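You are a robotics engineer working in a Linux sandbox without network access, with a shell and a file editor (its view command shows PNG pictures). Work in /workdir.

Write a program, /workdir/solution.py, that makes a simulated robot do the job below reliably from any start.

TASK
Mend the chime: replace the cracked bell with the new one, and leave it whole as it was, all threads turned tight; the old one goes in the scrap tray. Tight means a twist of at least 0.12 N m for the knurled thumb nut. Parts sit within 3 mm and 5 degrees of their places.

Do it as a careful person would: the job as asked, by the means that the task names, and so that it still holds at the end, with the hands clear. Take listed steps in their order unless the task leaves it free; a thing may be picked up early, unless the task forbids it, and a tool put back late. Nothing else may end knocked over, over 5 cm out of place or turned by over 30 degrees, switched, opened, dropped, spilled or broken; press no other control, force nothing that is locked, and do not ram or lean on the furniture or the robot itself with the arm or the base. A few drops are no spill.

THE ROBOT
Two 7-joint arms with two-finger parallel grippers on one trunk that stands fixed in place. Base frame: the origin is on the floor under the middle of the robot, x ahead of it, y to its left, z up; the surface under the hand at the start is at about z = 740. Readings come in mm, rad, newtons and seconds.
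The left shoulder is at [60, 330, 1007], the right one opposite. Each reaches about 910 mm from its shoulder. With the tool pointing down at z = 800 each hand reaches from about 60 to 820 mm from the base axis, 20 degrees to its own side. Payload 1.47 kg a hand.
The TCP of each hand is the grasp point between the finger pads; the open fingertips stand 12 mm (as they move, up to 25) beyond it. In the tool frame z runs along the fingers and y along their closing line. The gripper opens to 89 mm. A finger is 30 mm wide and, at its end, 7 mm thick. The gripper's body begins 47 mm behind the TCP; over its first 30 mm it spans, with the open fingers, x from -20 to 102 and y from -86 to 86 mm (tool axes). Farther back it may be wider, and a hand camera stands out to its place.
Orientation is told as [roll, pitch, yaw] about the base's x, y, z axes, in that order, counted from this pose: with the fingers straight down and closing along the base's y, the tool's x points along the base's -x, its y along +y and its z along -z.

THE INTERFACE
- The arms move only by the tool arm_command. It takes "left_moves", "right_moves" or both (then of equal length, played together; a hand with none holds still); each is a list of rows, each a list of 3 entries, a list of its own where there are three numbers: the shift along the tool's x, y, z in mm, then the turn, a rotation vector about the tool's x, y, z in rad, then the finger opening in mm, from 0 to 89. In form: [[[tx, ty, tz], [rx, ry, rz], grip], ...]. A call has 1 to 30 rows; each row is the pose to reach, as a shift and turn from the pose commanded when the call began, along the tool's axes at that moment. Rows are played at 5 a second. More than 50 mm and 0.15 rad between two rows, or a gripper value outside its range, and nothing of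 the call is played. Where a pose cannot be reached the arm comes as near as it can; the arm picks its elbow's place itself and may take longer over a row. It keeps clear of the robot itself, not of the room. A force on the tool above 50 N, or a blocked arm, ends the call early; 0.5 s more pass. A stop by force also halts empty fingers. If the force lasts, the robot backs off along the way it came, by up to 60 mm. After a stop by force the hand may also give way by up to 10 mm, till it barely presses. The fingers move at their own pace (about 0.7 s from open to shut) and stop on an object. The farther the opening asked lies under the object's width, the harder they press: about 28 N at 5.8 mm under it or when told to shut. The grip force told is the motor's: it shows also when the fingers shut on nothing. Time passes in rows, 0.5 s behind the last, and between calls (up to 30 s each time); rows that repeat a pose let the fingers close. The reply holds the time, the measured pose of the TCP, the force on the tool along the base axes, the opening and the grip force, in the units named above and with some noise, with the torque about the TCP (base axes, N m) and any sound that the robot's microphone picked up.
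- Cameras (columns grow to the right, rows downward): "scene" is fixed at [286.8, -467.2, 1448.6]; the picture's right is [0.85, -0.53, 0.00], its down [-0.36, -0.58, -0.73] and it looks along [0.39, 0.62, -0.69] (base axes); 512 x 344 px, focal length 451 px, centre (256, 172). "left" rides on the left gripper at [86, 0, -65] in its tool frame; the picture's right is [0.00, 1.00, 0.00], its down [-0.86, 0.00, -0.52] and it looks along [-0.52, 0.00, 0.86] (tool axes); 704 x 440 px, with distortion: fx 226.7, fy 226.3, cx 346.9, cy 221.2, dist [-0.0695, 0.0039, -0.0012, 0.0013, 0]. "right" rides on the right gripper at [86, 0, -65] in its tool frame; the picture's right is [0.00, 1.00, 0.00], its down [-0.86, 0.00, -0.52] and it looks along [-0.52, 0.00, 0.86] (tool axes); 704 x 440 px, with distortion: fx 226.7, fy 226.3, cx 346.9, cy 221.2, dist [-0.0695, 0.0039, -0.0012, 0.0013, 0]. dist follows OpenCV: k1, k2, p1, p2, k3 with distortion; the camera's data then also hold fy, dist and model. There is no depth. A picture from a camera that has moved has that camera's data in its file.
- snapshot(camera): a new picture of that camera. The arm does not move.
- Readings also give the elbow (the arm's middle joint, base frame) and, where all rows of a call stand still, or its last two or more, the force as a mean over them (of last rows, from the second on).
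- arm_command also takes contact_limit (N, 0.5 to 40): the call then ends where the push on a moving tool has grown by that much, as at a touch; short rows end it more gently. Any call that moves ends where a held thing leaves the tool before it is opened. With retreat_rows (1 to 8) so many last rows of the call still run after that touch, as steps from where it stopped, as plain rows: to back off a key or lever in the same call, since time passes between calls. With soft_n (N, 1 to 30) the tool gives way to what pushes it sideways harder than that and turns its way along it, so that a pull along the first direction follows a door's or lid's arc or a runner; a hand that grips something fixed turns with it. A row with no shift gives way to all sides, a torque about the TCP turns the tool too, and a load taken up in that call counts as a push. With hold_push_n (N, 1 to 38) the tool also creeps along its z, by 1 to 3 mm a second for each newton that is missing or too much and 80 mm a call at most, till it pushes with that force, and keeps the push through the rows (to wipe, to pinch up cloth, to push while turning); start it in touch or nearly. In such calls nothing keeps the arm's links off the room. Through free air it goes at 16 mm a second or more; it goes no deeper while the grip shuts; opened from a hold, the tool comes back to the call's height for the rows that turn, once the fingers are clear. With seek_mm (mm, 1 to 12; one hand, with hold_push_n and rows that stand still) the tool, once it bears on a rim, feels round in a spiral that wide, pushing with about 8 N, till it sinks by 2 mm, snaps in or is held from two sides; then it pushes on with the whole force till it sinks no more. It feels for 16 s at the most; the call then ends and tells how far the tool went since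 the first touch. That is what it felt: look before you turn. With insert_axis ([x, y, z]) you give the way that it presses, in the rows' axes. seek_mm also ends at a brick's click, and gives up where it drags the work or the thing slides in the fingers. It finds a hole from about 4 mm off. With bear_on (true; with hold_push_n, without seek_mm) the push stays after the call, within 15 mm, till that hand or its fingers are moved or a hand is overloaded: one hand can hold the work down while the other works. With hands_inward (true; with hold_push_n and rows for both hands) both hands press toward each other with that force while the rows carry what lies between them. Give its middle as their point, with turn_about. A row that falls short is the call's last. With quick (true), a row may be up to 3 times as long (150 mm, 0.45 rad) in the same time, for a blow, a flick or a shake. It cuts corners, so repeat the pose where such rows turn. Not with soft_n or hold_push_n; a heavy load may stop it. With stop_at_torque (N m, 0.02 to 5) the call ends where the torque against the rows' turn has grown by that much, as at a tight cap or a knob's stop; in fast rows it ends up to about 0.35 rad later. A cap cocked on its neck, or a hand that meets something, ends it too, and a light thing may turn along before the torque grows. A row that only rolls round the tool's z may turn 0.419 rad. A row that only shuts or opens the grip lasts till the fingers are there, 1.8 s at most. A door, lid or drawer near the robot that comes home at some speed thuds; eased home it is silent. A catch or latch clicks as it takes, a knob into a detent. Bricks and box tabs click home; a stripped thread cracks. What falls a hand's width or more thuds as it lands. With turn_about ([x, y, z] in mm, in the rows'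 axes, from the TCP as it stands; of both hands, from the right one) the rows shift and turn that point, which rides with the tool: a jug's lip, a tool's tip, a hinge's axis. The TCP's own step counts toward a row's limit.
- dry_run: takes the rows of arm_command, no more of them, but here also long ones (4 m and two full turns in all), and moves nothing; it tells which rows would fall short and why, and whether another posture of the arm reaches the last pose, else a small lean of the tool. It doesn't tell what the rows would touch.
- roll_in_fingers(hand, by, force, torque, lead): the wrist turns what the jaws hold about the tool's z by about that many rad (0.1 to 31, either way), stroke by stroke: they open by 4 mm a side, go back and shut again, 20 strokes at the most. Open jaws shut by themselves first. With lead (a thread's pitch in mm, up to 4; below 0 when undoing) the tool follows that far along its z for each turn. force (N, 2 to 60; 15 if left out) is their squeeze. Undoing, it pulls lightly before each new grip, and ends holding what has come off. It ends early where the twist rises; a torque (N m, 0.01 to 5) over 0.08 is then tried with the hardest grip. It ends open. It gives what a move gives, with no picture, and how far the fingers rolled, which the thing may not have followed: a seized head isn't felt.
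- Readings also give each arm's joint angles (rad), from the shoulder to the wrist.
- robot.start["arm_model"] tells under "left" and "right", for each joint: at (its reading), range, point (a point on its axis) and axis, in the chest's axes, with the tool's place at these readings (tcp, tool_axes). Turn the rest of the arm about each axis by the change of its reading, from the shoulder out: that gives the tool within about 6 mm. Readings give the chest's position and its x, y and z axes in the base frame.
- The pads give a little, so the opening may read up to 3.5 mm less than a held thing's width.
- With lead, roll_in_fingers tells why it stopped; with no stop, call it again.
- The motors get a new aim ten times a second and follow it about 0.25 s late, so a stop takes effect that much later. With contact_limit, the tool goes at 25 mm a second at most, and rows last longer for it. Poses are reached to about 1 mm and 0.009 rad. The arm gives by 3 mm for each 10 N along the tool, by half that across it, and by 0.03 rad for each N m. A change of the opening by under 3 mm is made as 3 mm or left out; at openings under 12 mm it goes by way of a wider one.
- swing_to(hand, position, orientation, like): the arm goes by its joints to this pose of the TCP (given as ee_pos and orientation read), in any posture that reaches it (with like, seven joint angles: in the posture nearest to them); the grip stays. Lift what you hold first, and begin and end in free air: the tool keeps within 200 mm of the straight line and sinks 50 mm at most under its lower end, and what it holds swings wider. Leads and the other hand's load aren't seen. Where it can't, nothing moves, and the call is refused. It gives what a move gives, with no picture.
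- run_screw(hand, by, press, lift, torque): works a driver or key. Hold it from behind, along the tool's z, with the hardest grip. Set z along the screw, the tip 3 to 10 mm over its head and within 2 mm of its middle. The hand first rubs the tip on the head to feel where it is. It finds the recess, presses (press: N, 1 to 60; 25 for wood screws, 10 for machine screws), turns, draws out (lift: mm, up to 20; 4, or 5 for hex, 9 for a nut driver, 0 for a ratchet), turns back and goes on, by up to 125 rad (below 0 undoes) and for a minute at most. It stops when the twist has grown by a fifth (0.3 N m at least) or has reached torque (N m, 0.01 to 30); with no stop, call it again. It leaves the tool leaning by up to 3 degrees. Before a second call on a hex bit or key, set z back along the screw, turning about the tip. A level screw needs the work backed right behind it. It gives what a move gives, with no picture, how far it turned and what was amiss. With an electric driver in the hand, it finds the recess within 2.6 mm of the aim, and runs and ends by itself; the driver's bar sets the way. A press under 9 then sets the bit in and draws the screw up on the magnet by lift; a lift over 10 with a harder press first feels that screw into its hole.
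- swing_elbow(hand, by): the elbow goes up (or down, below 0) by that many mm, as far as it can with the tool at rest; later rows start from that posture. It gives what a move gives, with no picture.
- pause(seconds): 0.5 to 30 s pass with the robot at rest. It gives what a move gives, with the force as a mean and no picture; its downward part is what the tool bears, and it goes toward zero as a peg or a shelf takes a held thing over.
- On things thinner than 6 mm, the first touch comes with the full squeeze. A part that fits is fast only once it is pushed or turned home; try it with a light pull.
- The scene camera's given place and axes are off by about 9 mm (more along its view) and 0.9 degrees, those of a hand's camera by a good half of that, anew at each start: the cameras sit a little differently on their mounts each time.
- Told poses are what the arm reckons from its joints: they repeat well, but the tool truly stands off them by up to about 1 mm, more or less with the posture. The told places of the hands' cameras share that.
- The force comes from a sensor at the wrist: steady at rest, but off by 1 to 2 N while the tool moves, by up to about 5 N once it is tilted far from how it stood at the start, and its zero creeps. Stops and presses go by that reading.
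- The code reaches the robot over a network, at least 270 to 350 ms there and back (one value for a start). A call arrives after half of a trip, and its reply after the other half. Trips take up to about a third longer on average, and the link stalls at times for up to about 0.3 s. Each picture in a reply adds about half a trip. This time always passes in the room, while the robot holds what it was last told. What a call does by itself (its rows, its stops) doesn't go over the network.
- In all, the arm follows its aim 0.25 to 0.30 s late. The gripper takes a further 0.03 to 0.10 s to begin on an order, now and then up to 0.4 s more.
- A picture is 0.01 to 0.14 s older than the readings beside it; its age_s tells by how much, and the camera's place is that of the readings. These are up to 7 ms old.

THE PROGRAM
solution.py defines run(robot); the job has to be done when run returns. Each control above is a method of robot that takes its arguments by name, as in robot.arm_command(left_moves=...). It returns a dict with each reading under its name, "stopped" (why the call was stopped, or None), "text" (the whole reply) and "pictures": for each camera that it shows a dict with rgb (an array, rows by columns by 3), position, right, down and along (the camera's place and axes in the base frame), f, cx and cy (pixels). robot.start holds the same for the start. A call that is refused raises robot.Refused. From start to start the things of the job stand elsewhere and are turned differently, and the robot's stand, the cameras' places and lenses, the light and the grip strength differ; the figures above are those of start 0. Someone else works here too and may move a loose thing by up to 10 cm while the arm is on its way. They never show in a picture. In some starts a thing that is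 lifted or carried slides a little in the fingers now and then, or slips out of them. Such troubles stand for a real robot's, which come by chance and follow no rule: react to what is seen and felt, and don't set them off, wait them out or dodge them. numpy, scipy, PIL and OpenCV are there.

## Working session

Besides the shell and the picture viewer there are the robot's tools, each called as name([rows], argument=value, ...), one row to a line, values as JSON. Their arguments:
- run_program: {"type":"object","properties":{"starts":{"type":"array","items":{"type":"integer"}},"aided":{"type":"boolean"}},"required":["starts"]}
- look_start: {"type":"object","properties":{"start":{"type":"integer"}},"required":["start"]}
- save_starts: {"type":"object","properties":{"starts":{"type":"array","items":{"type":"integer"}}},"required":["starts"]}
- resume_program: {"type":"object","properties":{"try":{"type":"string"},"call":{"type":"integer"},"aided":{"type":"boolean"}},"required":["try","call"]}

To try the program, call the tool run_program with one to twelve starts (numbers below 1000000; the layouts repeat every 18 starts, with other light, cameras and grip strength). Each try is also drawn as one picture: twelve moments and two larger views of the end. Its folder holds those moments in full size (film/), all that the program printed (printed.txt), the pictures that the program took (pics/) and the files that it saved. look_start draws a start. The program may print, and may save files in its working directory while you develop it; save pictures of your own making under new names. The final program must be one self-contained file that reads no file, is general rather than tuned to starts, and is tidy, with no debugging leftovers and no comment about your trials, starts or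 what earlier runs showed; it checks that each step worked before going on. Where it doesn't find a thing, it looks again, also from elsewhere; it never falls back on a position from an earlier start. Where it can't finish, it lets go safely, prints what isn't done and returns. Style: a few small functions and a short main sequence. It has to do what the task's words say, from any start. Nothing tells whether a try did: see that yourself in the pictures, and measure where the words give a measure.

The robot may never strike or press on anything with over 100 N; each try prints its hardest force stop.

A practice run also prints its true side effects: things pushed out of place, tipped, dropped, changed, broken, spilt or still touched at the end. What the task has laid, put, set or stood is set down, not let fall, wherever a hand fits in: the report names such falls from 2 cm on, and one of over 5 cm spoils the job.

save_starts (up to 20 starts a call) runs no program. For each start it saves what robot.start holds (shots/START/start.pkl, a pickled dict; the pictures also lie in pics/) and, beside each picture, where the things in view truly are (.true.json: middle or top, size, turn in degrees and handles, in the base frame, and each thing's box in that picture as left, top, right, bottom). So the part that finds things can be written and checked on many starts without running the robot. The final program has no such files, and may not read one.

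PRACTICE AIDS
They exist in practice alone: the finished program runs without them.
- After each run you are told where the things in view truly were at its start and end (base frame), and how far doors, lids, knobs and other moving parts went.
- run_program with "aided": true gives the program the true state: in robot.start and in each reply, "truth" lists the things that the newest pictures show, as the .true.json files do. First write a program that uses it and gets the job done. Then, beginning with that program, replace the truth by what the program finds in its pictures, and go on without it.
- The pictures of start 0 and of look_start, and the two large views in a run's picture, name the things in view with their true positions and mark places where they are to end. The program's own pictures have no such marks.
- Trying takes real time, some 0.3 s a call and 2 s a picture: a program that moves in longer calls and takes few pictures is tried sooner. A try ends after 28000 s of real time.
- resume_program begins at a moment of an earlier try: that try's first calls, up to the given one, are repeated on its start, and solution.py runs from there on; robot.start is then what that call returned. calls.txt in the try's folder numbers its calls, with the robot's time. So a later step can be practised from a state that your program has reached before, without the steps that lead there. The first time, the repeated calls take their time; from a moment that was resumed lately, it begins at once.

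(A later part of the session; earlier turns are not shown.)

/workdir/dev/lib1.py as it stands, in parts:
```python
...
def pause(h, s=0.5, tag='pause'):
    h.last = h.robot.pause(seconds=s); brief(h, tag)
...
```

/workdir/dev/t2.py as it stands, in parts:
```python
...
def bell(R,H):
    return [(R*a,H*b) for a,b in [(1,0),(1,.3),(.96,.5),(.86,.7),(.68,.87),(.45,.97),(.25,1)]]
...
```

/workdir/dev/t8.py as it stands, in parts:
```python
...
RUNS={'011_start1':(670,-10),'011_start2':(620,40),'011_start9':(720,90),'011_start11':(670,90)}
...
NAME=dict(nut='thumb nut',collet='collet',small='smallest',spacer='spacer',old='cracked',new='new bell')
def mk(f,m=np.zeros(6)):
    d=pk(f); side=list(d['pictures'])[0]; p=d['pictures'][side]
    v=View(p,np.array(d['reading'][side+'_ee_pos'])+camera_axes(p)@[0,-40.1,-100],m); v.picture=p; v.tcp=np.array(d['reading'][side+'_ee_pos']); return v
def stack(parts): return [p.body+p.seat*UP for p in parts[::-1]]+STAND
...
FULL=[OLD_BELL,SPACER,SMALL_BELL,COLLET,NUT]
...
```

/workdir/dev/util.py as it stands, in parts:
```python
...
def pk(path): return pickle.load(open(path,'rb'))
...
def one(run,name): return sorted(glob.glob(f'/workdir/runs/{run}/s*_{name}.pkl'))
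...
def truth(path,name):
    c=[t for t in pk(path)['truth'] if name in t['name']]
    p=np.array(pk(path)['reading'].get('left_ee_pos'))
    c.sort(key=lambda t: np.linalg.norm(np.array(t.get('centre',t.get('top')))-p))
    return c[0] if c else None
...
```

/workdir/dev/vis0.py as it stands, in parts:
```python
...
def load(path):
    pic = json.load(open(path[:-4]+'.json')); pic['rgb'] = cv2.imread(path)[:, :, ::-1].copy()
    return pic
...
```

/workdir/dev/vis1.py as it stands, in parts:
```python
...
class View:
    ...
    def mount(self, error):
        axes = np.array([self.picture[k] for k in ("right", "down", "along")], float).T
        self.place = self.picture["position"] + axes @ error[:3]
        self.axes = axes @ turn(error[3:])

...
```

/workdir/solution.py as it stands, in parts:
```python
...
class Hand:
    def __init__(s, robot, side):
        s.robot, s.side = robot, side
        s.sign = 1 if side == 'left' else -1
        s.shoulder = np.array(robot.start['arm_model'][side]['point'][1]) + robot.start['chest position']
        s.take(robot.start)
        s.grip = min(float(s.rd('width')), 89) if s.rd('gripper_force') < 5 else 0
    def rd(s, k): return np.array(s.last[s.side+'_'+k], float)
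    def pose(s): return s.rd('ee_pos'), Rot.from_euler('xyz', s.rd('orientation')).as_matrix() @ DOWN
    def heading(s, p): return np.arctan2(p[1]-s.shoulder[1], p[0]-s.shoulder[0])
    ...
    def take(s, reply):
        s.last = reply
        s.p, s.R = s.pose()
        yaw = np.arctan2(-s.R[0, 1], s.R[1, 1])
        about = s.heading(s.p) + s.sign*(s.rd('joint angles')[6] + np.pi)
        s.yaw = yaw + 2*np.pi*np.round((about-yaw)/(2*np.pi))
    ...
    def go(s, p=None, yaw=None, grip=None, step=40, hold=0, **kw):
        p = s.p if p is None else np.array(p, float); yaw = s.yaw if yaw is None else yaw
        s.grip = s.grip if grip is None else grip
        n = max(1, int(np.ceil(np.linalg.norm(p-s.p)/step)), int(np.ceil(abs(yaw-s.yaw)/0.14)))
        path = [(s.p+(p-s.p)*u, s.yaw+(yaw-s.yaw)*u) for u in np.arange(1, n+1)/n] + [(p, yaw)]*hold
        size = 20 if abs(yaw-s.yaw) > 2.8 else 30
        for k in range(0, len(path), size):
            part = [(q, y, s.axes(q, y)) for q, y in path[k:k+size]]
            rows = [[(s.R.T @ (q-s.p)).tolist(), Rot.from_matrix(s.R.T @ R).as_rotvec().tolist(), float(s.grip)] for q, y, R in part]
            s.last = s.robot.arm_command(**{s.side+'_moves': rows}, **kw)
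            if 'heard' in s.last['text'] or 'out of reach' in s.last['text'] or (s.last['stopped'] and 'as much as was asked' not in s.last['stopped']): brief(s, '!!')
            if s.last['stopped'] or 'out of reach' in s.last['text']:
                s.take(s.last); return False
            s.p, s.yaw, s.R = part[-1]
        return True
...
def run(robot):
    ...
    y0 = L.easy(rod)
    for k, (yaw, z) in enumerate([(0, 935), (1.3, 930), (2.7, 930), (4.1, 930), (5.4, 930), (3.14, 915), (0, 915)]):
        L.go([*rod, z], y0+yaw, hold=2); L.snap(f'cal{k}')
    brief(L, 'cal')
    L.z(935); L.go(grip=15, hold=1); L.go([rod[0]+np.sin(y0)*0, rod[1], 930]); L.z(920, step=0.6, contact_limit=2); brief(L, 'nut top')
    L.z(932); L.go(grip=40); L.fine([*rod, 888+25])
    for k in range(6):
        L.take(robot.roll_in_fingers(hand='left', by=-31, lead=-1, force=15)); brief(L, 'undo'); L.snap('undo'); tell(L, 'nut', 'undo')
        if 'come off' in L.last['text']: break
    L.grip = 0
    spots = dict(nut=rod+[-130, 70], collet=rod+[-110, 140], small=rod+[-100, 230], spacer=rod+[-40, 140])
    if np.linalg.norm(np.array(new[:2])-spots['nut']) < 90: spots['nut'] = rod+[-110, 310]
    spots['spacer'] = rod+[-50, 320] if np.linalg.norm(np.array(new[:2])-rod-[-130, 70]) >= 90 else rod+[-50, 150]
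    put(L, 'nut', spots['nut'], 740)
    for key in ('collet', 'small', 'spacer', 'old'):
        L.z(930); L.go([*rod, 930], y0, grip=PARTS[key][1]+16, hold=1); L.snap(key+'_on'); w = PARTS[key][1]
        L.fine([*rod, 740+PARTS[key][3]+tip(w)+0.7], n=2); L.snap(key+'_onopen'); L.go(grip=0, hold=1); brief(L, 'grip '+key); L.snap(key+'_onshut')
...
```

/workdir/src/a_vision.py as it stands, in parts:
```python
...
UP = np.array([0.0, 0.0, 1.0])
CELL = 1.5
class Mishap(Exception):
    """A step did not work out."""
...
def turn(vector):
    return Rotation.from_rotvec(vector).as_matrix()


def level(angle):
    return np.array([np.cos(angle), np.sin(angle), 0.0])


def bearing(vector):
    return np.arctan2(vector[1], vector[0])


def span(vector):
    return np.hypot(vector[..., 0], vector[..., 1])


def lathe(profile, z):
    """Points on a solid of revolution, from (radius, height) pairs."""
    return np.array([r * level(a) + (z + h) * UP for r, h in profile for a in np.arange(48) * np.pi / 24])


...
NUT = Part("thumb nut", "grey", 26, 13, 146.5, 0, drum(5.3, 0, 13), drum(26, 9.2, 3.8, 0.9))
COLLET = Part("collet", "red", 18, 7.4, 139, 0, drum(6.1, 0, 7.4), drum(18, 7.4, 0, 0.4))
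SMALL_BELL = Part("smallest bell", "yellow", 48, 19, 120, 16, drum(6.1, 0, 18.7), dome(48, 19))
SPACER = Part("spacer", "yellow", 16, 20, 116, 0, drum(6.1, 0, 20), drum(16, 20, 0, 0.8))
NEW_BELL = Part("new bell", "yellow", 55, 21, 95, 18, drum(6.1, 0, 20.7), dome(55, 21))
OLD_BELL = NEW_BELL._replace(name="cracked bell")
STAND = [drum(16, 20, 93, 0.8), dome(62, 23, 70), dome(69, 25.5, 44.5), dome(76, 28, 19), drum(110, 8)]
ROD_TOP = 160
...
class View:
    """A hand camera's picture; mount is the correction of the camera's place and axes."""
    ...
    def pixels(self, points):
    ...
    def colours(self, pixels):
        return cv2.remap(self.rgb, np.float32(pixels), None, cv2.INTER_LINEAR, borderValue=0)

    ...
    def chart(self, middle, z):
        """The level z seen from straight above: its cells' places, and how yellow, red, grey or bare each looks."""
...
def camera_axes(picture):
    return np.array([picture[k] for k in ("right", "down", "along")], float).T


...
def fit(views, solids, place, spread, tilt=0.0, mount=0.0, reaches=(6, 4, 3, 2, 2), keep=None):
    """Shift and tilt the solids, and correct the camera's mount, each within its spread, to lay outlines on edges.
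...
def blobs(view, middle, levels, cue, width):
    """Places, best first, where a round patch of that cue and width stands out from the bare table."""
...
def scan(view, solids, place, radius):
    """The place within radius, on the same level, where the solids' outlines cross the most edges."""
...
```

```bash
cd /workdir/dev; cat > t11.py <<'EOF'
from t8 import *
M=pk('mounts.pkl')
def tint(v,part,place):
    pts=np.array([place+level(a)*r+UP*(part.height-1) for a in np.arange(12)*np.pi/6 for r in(8,13,18)]); c=np.log(v.colours(v.pixels(pts)[None])[0]+12)
    ref=np.log(np.median(v.rgb[150:].reshape(-1,3),0)+12); c=c-ref
    return np.median((c[:,0]-c[:,1])/(c[:,1]-c[:,2]).clip(.05)),np.median(c[:,0]-c[:,1]),np.median(c[:,1]-c[:,2]),np.median(c[:,1])
for run in RUNS:
    rod,m=M[run]
    for key,names in [('new',['survey','new_high','new_near','new_open']),('old',['old_on','old_left','end','small_high','collet_high'])]:
        out=[]
        for nm in names:
            for f in one(run,nm):
                if 'left' not in pk(f)['pictures']: continue
                t=truth(f,NAME[key])
                if t: out.append(f'{np.array(tint(mk(f,m),NEW_BELL,np.array(t["centre"])-10.5*UP))}')
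        print(run[4:],key,*out)
SEQ=[('collet_on',[OLD_BELL,SPACER,SMALL_BELL,COLLET]),('small_on',[OLD_BELL,SPACER,SMALL_BELL]),('spacer_on',[OLD_BELL,SPACER]),('old_on',[OLD_BELL]),('bare',[]),('new_over',[]),('new_done',[NEW_BELL]),('spacer_over',[NEW_BELL]),('spacer_done',[NEW_BELL,SPACER]),('small_over',[NEW_BELL,SPACER]),('small_done',[NEW_BELL,SPACER,SMALL_BELL]),('collet_done',[NEW_BELL,SPACER,SMALL_BELL,COLLET]),('end',FULL)]
for run in list(RUNS)[1:]:
    rod,m=M[run]; print(run)
    for nm,parts in SEQ:
        v=mk(one(run,nm)[0],m); o=fit([v],stack(parts),rod,[2,2,0]); s=f'{nm:12} {(o.place-rod)[:2]} {o.match:.2f}'
        for p in parts[-1:]:
            S=[p.body]; t=fit([v],S,o.place+p.seat*UP,[.2,.2,3],tilt=0.05,reaches=(4,3,2,2)); s+=f' top {o.matches[0]:.2f} dz {t.place[2]-740-p.seat:.1f} tilt {t.tilt:.1f} m {t.match:.2f}'
        nxt=([NEW_BELL,SPACER,SMALL_BELL,COLLET,NUT]+[None])[len(parts)]
        if nxt and 'over' not in nm:
            t=fit([v],[nxt.body],o.place+nxt.seat*UP,[.2,.2,3],tilt=0.05,reaches=(4,3,2,2)); o2=fit([v],stack(parts+[nxt]),rod,[2,2,0]); s+=f' | absent {o2.matches[0]:.2f} dz {t.place[2]-740-nxt.seat:.1f} tilt {t.tilt:.1f} m {t.match:.2f}'
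        print(s)
EOF
OMP_NUM_THREADS=1 python t11.py | sed 's/array//g; s/np.float64//g'
```

```text
start1 new [0.24 0.13 0.5  0.16] [0.12 0.05 0.44 0.4 ] [ 0.35  0.24  0.7  -0.26] [ 0.34  0.25  0.72 -0.19]
start1 old [ 0.56  0.26  0.46 -0.8 ] [ 0.54  0.27  0.52 -0.74] [-0.65 -0.03 -0.05 -1.3 ] [ 0.64  0.3   0.47 -0.41] [ 0.63  0.03  0.02 -0.85]
start2 new [0.04 0.02 0.35 0.43] [0.14 0.07 0.51 0.43] [ 0.39  0.2   0.55 -0.09] [ 0.37  0.26  0.72 -0.2 ]
start2 old [ 0.6   0.28  0.47 -0.8 ] [ 0.54  0.27  0.49 -0.75] [ 0.67  0.3   0.46 -0.4 ] [ 0.69  0.31  0.45 -0.47] [ 0.73  0.04  0.01 -0.84]
start9 new [0.3  0.18 0.61 0.15] [0.1  0.04 0.29 0.64] [0.34 0.22 0.66 0.01] [0.3  0.18 0.62 0.08]
start9 old [ 0.62  0.28  0.46 -0.72] [ 0.37  0.18  0.48 -0.51] [ 0.55  0.25  0.46 -0.3 ] [ 0.69  0.3   0.44 -0.42] [ 0.83  0.29  0.33 -0.53]
start11 new [0.22 0.11 0.47 0.27] [0.25 0.17 0.66 0.18] [ 0.34  0.23  0.71 -0.21] [ 0.38  0.27  0.71 -0.35]
start11 old [ 0.67  0.28  0.43 -0.87] [ 0.28  0.13  0.47 -0.52] [ 0.64  0.28  0.44 -0.37] [ 0.67  0.29  0.44 -0.39] [ 0.73  0.31  0.43 -0.54]
011_start2
collet_on    [ 0.38 -0.2 ] 0.91 top 0.94 dz -0.5 tilt 0.2 m 0.89 | absent 0.26 dz 0.1 tilt 1.0 m 0.26
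small_on     [-0.27  0.09] 0.90 top 0.88 dz -0.5 tilt 0.7 m 0.93 | absent 0.33 dz 1.6 tilt 0.4 m 0.56
spacer_on    [ 0.29 -0.39] 0.94 top 0.89 dz -0.3 tilt 0.6 m 0.89 | absent 0.17 dz 0.5 tilt 0.6 m 0.18
old_on       [0.24 0.04] 0.89 top 0.86 dz -0.7 tilt 1.7 m 0.90 | absent 0.24 dz -2.4 tilt 0.9 m 0.53
bare         [-0.   -0.35] 0.89 | absent 0.15 dz 2.6 tilt 0.3 m 0.22
new_over     [-0.13  0.1 ] 0.86
new_done     [ 0.29 -0.01] 0.92 top 0.92 dz -0.2 tilt 1.6 m 0.91 | absent 0.34 dz -1.8 tilt 1.0 m 0.51
spacer_over  [ 0.41 -0.18] 0.92 top 0.96 dz -0.1 tilt 1.8 m 0.95
spacer_done  [ 0.13 -0.04] 0.91 top 0.73 dz -0.4 tilt 0.5 m 0.70 | absent 0.12 dz 2.0 tilt 1.0 m 0.20
small_over   [-0.04 -0.04] 0.87 top 0.61 dz -0.3 tilt 0.4 m 0.63
small_done   [0.66 0.13] 0.87 top 0.82 dz 0.3 tilt 1.5 m 0.90 | absent 0.31 dz 2.3 tilt 0.9 m 0.41
collet_done  [ 0.45 -0.01] 0.93 top 0.97 dz -0.2 tilt 1.1 m 0.86 | absent 0.22 dz 0.4 tilt 0.7 m 0.26
end          [0.15 0.24] 0.88 top 0.81 dz 0.0 tilt 0.7 m 0.81
011_start9
collet_on    [-0.31  0.03] 0.91 top 0.89 dz -0.6 tilt 0.1 m 0.89 | absent 0.48 dz 0.4 tilt 1.3 m 0.59
small_on     [-0.77 -0.03] 0.80 top 0.52 dz -1.4 tilt 0.6 m 0.92 | absent 0.32 dz 0.0 tilt 0.5 m 0.46
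spacer_on    [-0.13 -0.06] 0.88 top 0.77 dz -0.7 tilt 0.8 m 0.97 | absent 0.24 dz 0.6 tilt 0.9 m 0.16
old_on       [-0.14 -0.2 ] 0.88 top 0.87 dz -0.3 tilt 1.9 m 0.89 | absent 0.36 dz -1.4 tilt 0.6 m 0.45
bare         [0.01 0.15] 0.85 | absent 0.10 dz 3.5 tilt 0.5 m 0.21
new_over     [-0.17  0.2 ] 0.89
new_done     [-0.01 -0.03] 0.90 top 0.85 dz -0.5 tilt 1.5 m 0.90 | absent 0.53 dz -0.5 tilt 1.0 m 0.67
spacer_over  [-0.07  0.37] 0.89 top 0.88 dz -0.6 tilt 2.7 m 0.92
spacer_done  [-0.09  0.55] 0.88 top 0.67 dz -0.8 tilt 0.2 m 0.74 | absent 0.19 dz 0.6 tilt 1.3 m 0.27
small_over   [0.03 0.05] 0.89 top 0.82 dz -0.6 tilt 0.6 m 0.77
small_done   [-0.14  0.36] 0.87 top 0.87 dz -0.3 tilt 1.5 m 0.93 | absent 0.34 dz 1.1 tilt 0.6 m 0.37
collet_done  [-0.13  0.  ] 0.85 top 0.68 dz -0.5 tilt 1.4 m 0.89 | absent 0.41 dz -1.3 tilt 2.8 m 0.35
end          [-0.08  0.25] 0.81 top 0.93 dz 0.3 tilt 0.4 m 0.91
011_start11
collet_on    [-0.7 -0. ] 0.86 top 0.82 dz -0.9 tilt 0.5 m 0.82 | absent 0.28 dz 1.5 tilt 0.9 m 0.34
small_on     [-0.08 -0.3 ] 0.89 top 0.87 dz -0.1 tilt 0.2 m 0.90 | absent 0.37 dz 1.1 tilt 0.1 m 0.47
spacer_on    [-0.22 -0.17] 0.86 top 0.72 dz -0.7 tilt 0.8 m 0.92 | absent 0.14 dz 2.1 tilt 0.1 m 0.18
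old_on       [-0.02 -0.32] 0.89 top 0.94 dz -0.5 tilt 1.7 m 0.92 | absent 0.33 dz -1.6 tilt 0.9 m 0.49
bare         [-0.18 -0.1 ] 0.83 | absent 0.19 dz 2.2 tilt 0.5 m 0.25
new_over     [-0.19  0.18] 0.80
new_done     [-0.01 -0.05] 0.86 top 0.87 dz -0.4 tilt 1.8 m 0.89 | absent 0.47 dz -0.9 tilt 0.5 m 0.47
spacer_over  [ 0.2  -0.72] 0.85 top 0.74 dz -0.9 tilt 2.0 m 0.89
spacer_done  [ 0.08 -0.3 ] 0.84 top 0.82 dz -0.6 tilt 0.2 m 0.90 | absent 0.21 dz 1.9 tilt 3.3 m 0.18
small_over   [-0.01 -0.33] 0.81 top 0.53 dz -0.5 tilt 0.2 m 0.53
small_done   [ 0.4  -0.07] 0.87 top 0.91 dz 0.1 tilt 0.9 m 0.90 | absent 0.36 dz 1.0 tilt 0.5 m 0.41
collet_done  [0.07 0.02] 0.86 top 0.82 dz 0.0 tilt 1.3 m 0.89 | absent 0.28 dz 2.2 tilt 0.6 m 0.38
end          [-0.06  0.21] 0.82 top 0.86 dz 0.3 tilt 0.5 m 0.84
```

```bash
cd /workdir/src; cat >> a_vision.py <<'EOF'


def sight(view, part, place, radius):
    """The place of the part if it stands upright within radius of place, or None."""
    solids = [part.hole, part.body]
    found = fit([view], solids, scan(view, solids, place, radius), [3, 3, 0], reaches=(3, 2, 2))
    points = found.place + part.height * UP + np.r_[[np.zeros(3)], lathe([(6, 0)], 0)]
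    light = view.colours(view.pixels(points[None]))[0].max(-1)
    return found.place if found.matches[1] > 0.52 and light[0] < 0.65 * np.median(light[1:]) else None


def tray_in(view, middle):
    """The middle of the red tray's floor, if the view shows most of the tray."""
    cells, cues = view.chart(middle, middle[2] + 14)
    patches, _ = cv2.findContours(np.uint8(cues["red"] > 0.7), cv2.RETR_EXTERNAL, cv2.CHAIN_APPROX_SIMPLE)
    if not patches:
        return None
    (column, row), sides, _ = cv2.minAreaRect(max(patches, key=cv2.contourArea))
    whole = 100 < min(sides) * CELL and 120 < max(sides) * CELL < 170
    return cells[round(row), round(column)] - 10 * UP if whole else None
EOF
cat > b_hand.py <<'EOF'


# ---------------------------------------------------------------- moving

def fingertips(opening):
    """The point between the fingertips at that opening, from the TCP in the hand's axes."""
    return -np.interp(opening, [0, 12, 26, 48, 55, 70, 89], [24.5, 25.2, 25.1, 23.2, 22.1, 18.6, 12.3]) * UP


class Hand:
    """One arm. Its axes are the base's when it points down at yaw 0; moves lead its working point."""

    def __init__(self, robot, side):
        self.robot, self.side, self.sign = robot, side, 1 if side == "left" else -1
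        self.shoulder = np.add(robot.start["arm_model"][side]["point"][1], robot.start["chest position"])
        self.point, self.opening, self.load = fingertips(20), 89, None
        self.follow(robot.start)
        picture = robot.start["pictures"][side]
        self.camera, self.mount = (picture["position"] - self.tcp) @ camera_axes(picture), np.zeros(6)

    def read(self, name):
        return np.array(self.reply[f"{self.side}_{name}"], float)

    def measured(self):
        return self.read("ee_pos"), Rotation.from_euler("xyz", self.read("orientation")).as_matrix()

    @property
    def place(self):
        return self.tcp + self.axes @ self.point

    def follow(self, reply):
        """Go on from where the reply says the hand is; the last joint tells the yaw's whole turns."""
        self.reply = reply
        self.tcp, self.axes = self.measured()
        about = bearing(self.tcp - self.shoulder) + self.sign * (self.read("joint angles")[6] + np.pi)
        self.yaw = about + (bearing(self.axes[:, 1]) - np.pi / 2 - about + np.pi) % (2 * np.pi) - np.pi

    def easy_yaw(self, place, extra=0.0):
        """The yaw over place that is extra rad from the near end of the wrist's range."""
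        return bearing(place - self.shoulder) + self.sign * (0.45 + extra)

    def slack(self, place):
        """How much farther than place the arm could reach with its fingers straight down."""
        wrist = place + 272 * UP - self.shoulder
        return 648.8 - np.hypot(span(wrist) - 75.9, wrist[..., 2])

    def posture(self, place, yaw):
        """Fingers down, leaning outward only as far as the reach demands."""
        lean = np.clip((5 - self.slack(place)) / 255, 0, 0.45)
        return turn(lean * level(bearing(place - self.shoulder) - np.pi / 2)) @ turn(yaw * UP)

    def move(self, place=None, yaw=None, opening=None, step=40, **limits):
        """Go in a straight line. False if the contact limit ended the move."""
        start, first = self.place, self.yaw
        way, twist = 0 * UP if place is None else place - start, 0 if yaw is None else yaw - first
        self.opening = self.opening if opening is None else opening
        count = int(max(np.linalg.norm(way) / step, abs(twist) / 0.14)) + 1
        path = [(start + way * u, first + twist * u) for u in np.minimum(np.arange(1, count + 2) / count, 1)]
        size, to_tool = 20 if abs(twist) > 2.8 else 30, [-1, 1, -1]
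        for k in range(0, len(path), size):
            rows = []
            for place, yaw in path[k:k + size]:
                axes = self.posture(place, yaw)
                tcp = place - axes @ self.point
                rows.append([((tcp - self.tcp) @ self.axes * to_tool).tolist(),
                             (Rotation.from_matrix(self.axes.T @ axes).as_rotvec() * to_tool).tolist(), self.opening])
            self.reply = self.robot.arm_command(**{f"{self.side}_moves": rows}, **limits)
            stopped = self.reply["stopped"]
            if stopped or np.linalg.norm(self.read("ee_pos") - tcp) > 8:
                self.follow(self.reply)
                if stopped and "as much as was asked" in stopped:
                    return False
                raise Mishap(stopped or f"the {self.side} hand did not get to its place")
            self.tcp, self.axes, self.yaw = tcp, axes, yaw
        return True

    def to_height(self, z, **how):
        return self.move(np.r_[self.place[:2], z], **how)

    def settle(self, place, tries=5):
        """Go to place and take out what the readings show to be left of the sideways error."""
        self.move(place)
        for _ in range(tries):
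            tcp, axes = self.measured()
            error = place - tcp - axes @ self.point
            if span(error) < 0.3:
                break
            self.move(self.place + 0.8 * error)

    def look(self):
        self.reply = self.robot.pause(seconds=0.5)
        picture = self.robot.snapshot(camera=self.side)["pictures"][self.side]
        return View(picture, self.read("ee_pos") + camera_axes(picture) @ self.camera, self.mount)

    def holds(self, part):
        return -4 < self.read("width") - part.width < 2.5 and self.read("gripper_force") > 5

    def shut_on(self, part):
        self.move(opening=0)
        if not self.holds(part):
            self.move(opening=part.width + 16)
            raise Mishap(f"the fingers missed the {part.name}")
        self.load = part

    def release(self):
        self.move(opening=float(min(self.read("width") + 12, 89)))
        self.load, self.point = None, self.point * UP

    def roll(self, **how):
        self.follow(self.robot.roll_in_fingers(hand=self.side, force=15, **how))
        return self.reply["text"]

    def load_pose(self, view):
        """Where the held part lies in the hand's axes, by a free fit and by one at its known height in the hand."""
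        part, (tcp, axes) = self.load, self.measured()
        solids, place = [part.hole, part.body], tcp + axes @ self.point

        def between_fingers(rim):
            return np.abs((rim - tcp) @ axes[:, 1]) < 0.4 * part.width

        return [found._replace(place=(found.place - tcp) @ axes) for found in (
            fit([view], solids, place, [3, 3, 3], tilt=0.1, keep=between_fingers),
            fit([view], solids, place, [3, 3, 0], keep=between_fingers))]
EOF
cat > c_job.py <<'EOF'


# ---------------------------------------------------------------- the job

HOME = {"left": np.array([430, 230, 1035]), "right": np.array([330, -400, 1035])}
LOOKOUTS = np.array([[600, 120, 1025], [520, -80, 1025], [500, 220, 1025]])
ROUNDS = [([-60, 60, 0], 0), ([-80, -110, 0], 0), ([0, 0, 0], 1.6), ([0, 0, 0], 3.2), ([0, 0, 0], 4.8)]
PARKING = {"left": [-100, 90, 0], "right": [-130, -50, 0]}
CLEAR = ROD_TOP + 13


class Job:
    def __init__(self, robot):
        self.left, self.right = Hand(robot, "left"), Hand(robot, "right")
        self.stand = self.tray = None
        self.stacked = [OLD_BELL, SPACER, SMALL_BELL, COLLET, NUT]
        self.places = {}

    def solids(self):
        return [part.body + part.seat * UP for part in self.stacked[::-1]] + STAND

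    def hover(self, hand, place, height=CLEAR, extra=0.0, opening=None):
        """Rise above the rod's top, cross over to place, and take that height above the table."""
        z = self.stand[2] + height
        if hand.place[2] < self.stand[2] + CLEAR - 3:
            hand.to_height(self.stand[2] + CLEAR, step=25)
        hand.move(np.r_[place[:2], z], hand.easy_yaw(place, extra), opening, step=30 if hand.load else 40)

    def withdraw(self, hand):
        hand.to_height(max(hand.place[2], 950))
        hand.move(HOME[hand.side], hand.easy_yaw(HOME[hand.side]))

    # Finding things

    def study(self, hand, solids, place, views, stations, depth=0):
        """Look from several (height, turn) stations over a thing, and fit its place and the camera's mount."""
        for height, extra in stations:
            self.hover(hand, place, height, extra, opening=89)
            views.append(hand.look())
            found = fit(views, solids, place, [10, 10, depth], mount=4, reaches=(12, 9, 6, 4, 3, 2))
            place, hand.mount = found.place, found.mount
        if found.match < 0.65:
            raise Mishap("the views of one thing do not agree")
        return place

    def find_stand(self):
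        hand, solids = self.left, self.solids()
        table = 740 if self.stand is None else self.stand[2]
        for lookout in LOOKOUTS:
            hand.to_height(lookout[2])
            hand.move(lookout, hand.easy_yaw(lookout))
            view = hand.look()
            fits = [fit([view], solids, scan(view, solids, np.r_[blob[:2], table], 40), [10, 10, 0])
                    for blob in blobs(view, lookout, table + np.array([30, 55, 80]), "yellow", 66)]
            if fits and (best := max(fits, key=lambda found: found.match)).match > 0.5:
                self.stand = best.place
                return view
        raise Mishap("the stand is not to be seen")

    def survey(self):
        """Find the stand and its height, calibrate the left camera on it, and note the tray and the new bell."""
        hand = self.left
        views = [self.find_stand()]
        stations = [(230, 0), (190, 4.7), (180, 3.1), (180, 1.6), (CLEAR, 0)]
        self.stand = self.study(hand, self.solids(), self.stand, views, stations, depth=5)
        hand.move(opening=15)
        if hand.move(self.stand + (ROD_TOP - 10) * UP, step=0.6, contact_limit=2):
            raise Mishap("the nut is not where it was seen")
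        found = fit(views, self.solids(), np.r_[self.stand[:2], hand.place[2] - ROD_TOP], [3, 3, 0], mount=4)
        self.stand, hand.mount = found.place, found.mount
        self.tray = tray_in(views[0], self.stand)
        self.places[NEW_BELL.name] = self.pick_out(views[0], NEW_BELL)

    def check_stand(self, view):
        found = fit([view], self.solids(), self.stand, [3, 3, 0])
        if found.match < 0.6 or span(found.place - self.stand) > 1.3:
            self.stand_moved = True
            raise Mishap("the stand has moved")

    def pick_out(self, view, part):
        """The place of the part on the table, if the view shows it standing there."""
        others = [place for name, place in self.places.items() if name != part.name and place is not None]
        for blob in blobs(view, self.stand, [self.stand[2] + 0.6 * part.height], part.cue, part.width):
            place = sight(view, part, np.r_[blob[:2], self.stand[2]], 10)
            if place is not None and all(span(place - other) > 15 for other in others):
                return place
        return None

    def search(self, hand, last, seen_in):
        """Look from above the last known place, then from all round the stand, until seen_in finds its thing."""
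        stations = [(self.stand + shift, 260, extra) for shift, extra in ROUNDS]
        if last is not None and hand.slack(last) > 0:
            stations.insert(0, (last, CLEAR, 0))
        for place, height, extra in stations:
            self.hover(hand, place, height, extra)
            if (found := seen_in(hand.look())) is not None:
                return found
        return None

    # Taking

    def grasp_yaw(self, hand, part, place):
        """The turn of the wrist that keeps the gripper off the stack and the fingers over bare table."""
        cells, cues = hand.look().chart(place, place[2])

        def cost(extra):
            axes = turn(hand.easy_yaw(place, extra) * UP)
            ahead, aside, _ = (self.stand - place) @ axes
            gap = np.hypot(max(ahead - 35, -115 - ahead, 0), max(abs(aside) - 86, 0))
            pads = [axes @ [x, y * (part.width / 2 + 17), 0] for x in (-14, 0, 14) for y in (-1, 1)]
            blocked = sum(not cues["bare"][tuple(np.int32(pad[:2] / CELL + len(cells) / 2))] for pad in pads)
            return max(45 - gap, 0) + 2 * blocked + abs(extra)

        return min(np.arange(-0.2, 5.5, 0.2), key=cost)

    def pick_up(self, hand, part, place):
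        """Take a part from the table, seeing on the way down that it is still there."""
        hand.point = fingertips(part.width)
        self.hover(hand, place, opening=part.width + 16)
        self.hover(hand, place, extra=self.grasp_yaw(hand, part, place))
        for height, how in [(90, {}), (35, {}), (1, dict(step=5, contact_limit=6))]:
            if not hand.move(place + height * UP, **how):
                raise Mishap(f"the fingers met something at the {part.name}")
            if (place := sight(hand.look(), part, place, 8)) is None:
                raise Mishap(f"the {part.name} is no longer there")
        hand.settle(place + UP, tries=2)
        self.grip(hand, part, place)

    def grip(self, hand, part, place):
        hand.shut_on(part)
        self.places[part.name] = None
        view = hand.look()
        tcp, axes = hand.measured()
        hand.point = (place - tcp) @ axes * [1, 0, 1]
        self.held_at = hand.load_pose(view)[1].place

    def fetch(self, part):
        """Take a part from the table with the left hand; the right one brings what is out of its reach."""
        left, right = self.left, self.right
        place = self.search(left, self.places.get(part.name), lambda view: self.pick_out(view, part))
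        if place is None:
            raise Mishap(f"the {part.name} is not to be seen")
        self.places[part.name] = place
        if left.slack(place + 40 * UP) < 10:
            self.withdraw(left)
            self.hover(right, place)
            if (place := self.pick_out(right.look(), part)) is None:
                raise Mishap(f"the {part.name} is no longer there")
            place = self.study(right, [part.hole, part.body], place, [], [(CLEAR, 3.1), (CLEAR, 1.6), (CLEAR, 0)])
            self.pick_up(right, part, place)
            self.park(right)
            self.withdraw(right)
            place = self.places[part.name]
        self.pick_up(left, part, place)

    def lift_off(self, part):
        """Take the top part off the rod."""
        hand = self.left
        hand.point = fingertips(part.width)
        self.hover(hand, self.stand, opening=part.width + 16)
        self.check_stand(hand.look())
        seat = self.stand + part.seat * UP
        hand.move(seat + 5 * UP, step=10)
        hand.settle(seat + UP, tries=2)
        if part is NUT:
            if not any("come off" in hand.roll(by=-31, lead=-1) for _ in range(6)):
                raise Mishap("the nut does not come off")
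            seat = hand.place
        self.grip(hand, part, seat)
        hand.to_height(self.stand[2] + CLEAR, step=8)
        self.stacked.pop()

    # Putting

    def set_down(self, hand, place):
        part = hand.load
        hand.move(place + 20 * UP, step=30)
        if hand.to_height(place[2] - 8, step=1.2, contact_limit=3):
            raise Mishap(f"the {part.name} found nothing to stand on")
        hand.release()
        hand.to_height(place[2] + 45)
        self.places[part.name] = sight(hand.look(), part, place, 15)
        if self.places[part.name] is None:
            raise Mishap(f"the {part.name} does not stand where it was put")

    def park(self, hand):
        """Stand the held part on bare table beside the stand."""
        wish = self.stand + PARKING[hand.side]
        self.hover(hand, wish)
        cells, cues = hand.look().chart(wish, wish[2])
        room = distance_transform_edt(cues["bare"]) * CELL
        cost = span(cells - wish) + 10 * (np.maximum(55 - room, 0) + np.maximum(135 - span(cells - self.stand), 0))
        spot = cells.reshape(-1, 3)[np.argmin(cost + 1000 * (self.left.slack(cells + 40 * UP) < 20))]
        self.hover(hand, spot)
        self.set_down(hand, spot)

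    def scrap(self, hand):
        for _ in range(4):
            self.tray = self.search(hand, self.tray, lambda view: tray_in(view, self.stand))
            if self.tray is not None and span(self.tray - hand.place) < 10:
                return self.set_down(hand, self.tray)
        raise Mishap("the scrap tray is not to be seen")

    def check_hold(self, hand, view):
        free, known = hand.load_pose(view)
        if not hand.holds(hand.load) or known.match < 0.5 or span(known.place - self.held_at) > 0.7 or free.tilt > 12:
            raise Mishap(f"the {hand.load.name} has slid in the fingers")

    def thread_on(self, part):
        """Feel the held part onto the rod and lower it until it bears."""
        hand = self.left
        self.hover(hand, self.stand)
        view = hand.look()
        self.check_stand(view)
        self.check_hold(hand, view)
        entry = self.stand + (ROD_TOP - part.hollow) * UP
        for shift in ([0, 0, 3], [1.2, 0, 3], [-1.2, 0, 3], [0, 1.2, 3], [0, -1.2, 3]):
            hand.settle(entry + hand.axes @ shift)
            self.check_hold(hand, hand.look())
            if hand.to_height(entry[2] - 4.5, step=0.6, contact_limit=2.5):
                break
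            hand.to_height(entry[2] + 3)
        else:
            raise Mishap(f"the {part.name} does not go over the rod")
        seat = self.stand[2] + part.seat + (6.5 if part is NUT else 0)
        for _ in range(4):
            if not hand.to_height(seat - 4, step=2, contact_limit=4, soft_n=1.5) and hand.place[2] < seat + 1.5:
                return hand.release()
        raise Mishap(f"the {part.name} does not come down to its seat")

    def tighten(self):
        hand = self.left
        for _ in range(6):
            hand.settle(np.r_[self.stand[:2], max(hand.place[2] - 1, self.stand[2] + NUT.seat + 1)], tries=2)
            if "rose to the torque" in hand.roll(by=31, lead=1, torque=0.2):
                return
        raise Mishap("the nut does not get tight")

    def check_seated(self, part):
        hand, seat = self.left, self.stand + part.seat * UP
        self.hover(hand, self.stand, opening=part.width + 16)
        found = fit([hand.look()], [part.body], seat, [0.3, 0.3, 3], tilt=0.05, reaches=(4, 3, 2, 2))
        if found.match < 0.5 or abs(found.place[2] - seat[2]) > 2:
            raise Mishap(f"the {part.name} does not sit in its place")

    # Steps

    def take_off(self, part):
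        if self.stacked[-1:] == [part]:
            self.lift_off(part)
        else:
            self.fetch(part)
        self.scrap(self.left) if part is OLD_BELL else self.park(self.left)

    def put_on(self, part):
        self.fetch(part)
        self.thread_on(part)
        if part is NUT:
            self.tighten()
        self.check_seated(part)
        self.stacked.append(part)

    def let_go(self):
        """Stand whatever is still held on the table."""
        for hand in (self.right, self.left):
            if hand.load and hand.holds(hand.load):
                self.park(hand)
            hand.load = None
            if hand is self.right and span(hand.place - HOME["right"]) > 20:
                self.withdraw(hand)

    def insist(self, step, *arguments):
        for tries_left in range(5, -1, -1):
            try:
                self.let_go()
                return step(*arguments)
            except Mishap:
                if not tries_left:
                    raise


def run(robot):
    job = Job(robot)
    try:
        job.insist(job.survey)
        for part in (NUT, COLLET, SMALL_BELL, SPACER, OLD_BELL):
            job.insist(job.take_off, part)
        for part in (NEW_BELL, SPACER, SMALL_BELL, COLLET, NUT):
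            job.insist(job.put_on, part)
    except (Mishap, robot.Refused) as reason:
        print(f"The chime is not mended: {reason}.")
    job.withdraw(job.left)
EOF
cat > z_dev.py <<'EOF'


# ---- development wrapper (not part of the final program)
import pickle as _pk, traceback as _tb, sys as _sys
_log = open('log.txt', 'w', buffering=1); _S = dict(t=0, n=0, call=0, last=None)
np.set_printoptions(precision=2, suppress=True, linewidth=200)
def _say(*a): print(f"[{_S['call']}|{_S['t']:.0f}]", *a, file=_log)
def _where(): return '>'.join(f.name for f in _tb.extract_stack() if f.name not in ('run', 'call', 'wrap', '_where', 'insist', '<module>', '<lambda>', '<genexpr>', '__init__') and 'solution' in f.filename)
class _Proxy:
    def __init__(s, r): s.r, s.start, s.Refused = r, r.start, r.Refused
    def __getattr__(s, name):
        def call(**kw):
            r = getattr(s.r, name)(**kw); _S['call'] += 1
            if name == 'snapshot':
                _S['n'] += 1; _pk.dump(dict(r, reading=_S['last'], mount=[h.mount for h in _S['hands']], point=[h.point for h in _S['hands']]), open(f"s{_S['n']:03d}_{_where().split('>')[-2]}.pkl", 'wb')); _say('pic', _S['n'], _where())
                return r
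            _S['t'], _S['last'] = r['time'], {k: v for k, v in r.items() if k != 'pictures'}
            side = 'right' if 'right_moves' in kw or kw.get('hand') == 'right' else 'left'
            extra = [l.replace("; the commanded pose now lies on the row's line, as far along as the tool got", '').replace('the force on the tool changed by as much as was asked', 'touch') for l in r['text'].split('\n') if not l.startswith(('left_', 'right_', 'chest', 'time', 'left joints', 'right joints'))]
            F = np.array(r[side+'_wrist_force'])
            if name != 'pause' or extra: _say('mv', side[0], _where(), np.array(r[side+'_ee_pos']), np.array(r[side+'_orientation']), 'F', F, 'w', r[side+'_width'], 'gf', r[side+'_gripper_force'], 'el', round(r[side+'_elbow'][1]), *extra)
            return r
        return call
_mi = Mishap.__init__
def _minit(s, *a): _mi(s, *a); _say('MISHAP', _where(), *a); print(f"[{_S['call']}|{_S['t']:.0f}] mishap:", *a)
Mishap.__init__ = _minit
_fit = fit
def fit(views, solids, place, spread, *a, **k):
    o = _fit(views, solids, place, spread, *a, **k)
    _say('fit', _where().rsplit('>', 1)[0], o.place, 'd', o.place-place, f'tilt {o.tilt:.1f} m {o.match:.2f}', o.matches, *([o.mount*[1,1,1,57,57,57]] if k.get('mount') else []))
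    return o
_lp = Hand.load_pose
def _load_pose(s, view):
    o = _lp(s, view); _say('HOLD', s.load.name, 'point', s.point, *[f'{f.place} t{f.tilt:.1f} m{f.match:.2f}' for f in o]); return o
Hand.load_pose = _load_pose
_ji = Job.__init__
def _jinit(s, r): _ji(s, r); _S['hands'] = s.left, s.right
Job.__init__ = _jinit
_run = run
def run(robot):
    _run(_Proxy(robot))
EOF
cat > ../mk.sh <<'EOF'
#!/bin/bash
# usage: mk.sh [dev]
cd /workdir; cat src/a_vision.py src/b_hand.py src/c_job.py > solution.py
[ "$1" = dev ] && cat src/z_dev.py >> solution.py
python -m py_compile solution.py && wc -l solution.py; rm -rf __pycache__
EOF
chmod +x ../mk.sh; ../mk.sh dev; python --version
```

```text
676 solution.py
Python 3.13.15
```

```bash
cd /workdir; python - <<'EOF'
s=open('src/c_job.py').read()
s=s.replace("(180, 1.6), (CLEAR, 0)]\n        self.stand = self.study","(180, 1.6), (ROD_TOP, 0)]\n        self.stand = self.study")
s=s.replace("        hand.move(opening=15)\n        if hand.move(self.stand + (ROD_TOP - 10) * UP, step=0.6, contact_limit=2):","        hand.move(self.stand + (ROD_TOP + 20) * UP)\n        hand.move(opening=15)\n        if hand.to_height(self.stand[2] + ROD_TOP - 15, step=0.7, contact_limit=2):")
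s=s.replace("hand.slack(last) > 0:","hand.slack(last + CLEAR * UP) > -60:")
open('src/c_job.py','w').write(s)
EOF
./mk.sh dev
```

```text
677 solution.py
```

run_program(starts=[21], aided=true)

```text
start 21: the program ran to its end; ended at 938 s after 377 calls; force stops 0; side effects: none; picture: runs/012_start21/film.png
truly, at the start (base frame, mm): largest bell middle [670.0, -10.0, 773.0], turned -90.0 degrees; second largest bell middle [670.0, -10.0, 797.0], turned -90.0 degrees; middle bell middle [670.0, -10.0, 821.0], turned -90.0 degrees; new bell middle [584.0, -142.0, 751.0], turned -175.0 degrees; smallest bell middle [670.0, -10.0, 869.0], turned -90.0 degrees; knurled thumb nut middle [670.0, -10.0, 893.0], turned -90.0 degrees; cracked bell middle [670.0, -10.0, 845.0], turned -90.0 degrees; scrap top [730.0, 210.0, 744.0], turned -90.0 degrees; fly arbor middle [543.0, -398.0, 777.0], turned -90.0 degrees; bell stand middle [670.0, -10.0, 820.0], turned -90.0 degrees; warning wheel middle [543.0, -468.0, 777.0], turned -90.0 degrees; pin wheel middle [605.0, -433.0, 777.0], turned -90.0 degrees; scrap tray middle [730.0, 210.0, 752.0], turned -90.0 degrees
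truly, at the end (base frame, mm): largest bell middle [670.0, -10.0, 773.0], turned -90.0 degrees; second largest bell middle [670.0, -10.0, 797.0], turned -90.0 degrees; middle bell middle [670.0, -10.0, 821.0], turned -90.0 degrees; new bell middle [670.0, -10.0, 845.0], turned -163.0 degrees; smallest bell middle [670.0, -10.0, 869.0], turned -90.0 degrees; red fibre collet middle [670.0, -10.0, 882.0], turned -90.0 degrees; knurled thumb nut middle [670.0, -10.0, 893.0], turned 34.0 degrees; cracked bell middle [733.0, 213.0, 755.0], turned -70.0 degrees; scrap top [730.0, 210.0, 744.0], turned -90.0 degrees; fly arbor middle [543.0, -398.0, 777.0], turned -90.0 degrees; warning wheel middle [543.0, -468.0, 777.0], turned -90.0 degrees; pin wheel middle [605.0, -433.0, 777.0], turned -90.0 degrees; strike train block middle [575.0, -455.0, 748.0], turned -90.0 degrees; great wheel middle [605.0, -503.0, 777.0], turned -90.0 degrees; scrap tray middle [730.0, 210.0, 752.0], turned -90.0 degrees
[280|630] mishap: the collet does not come down to its seat
```

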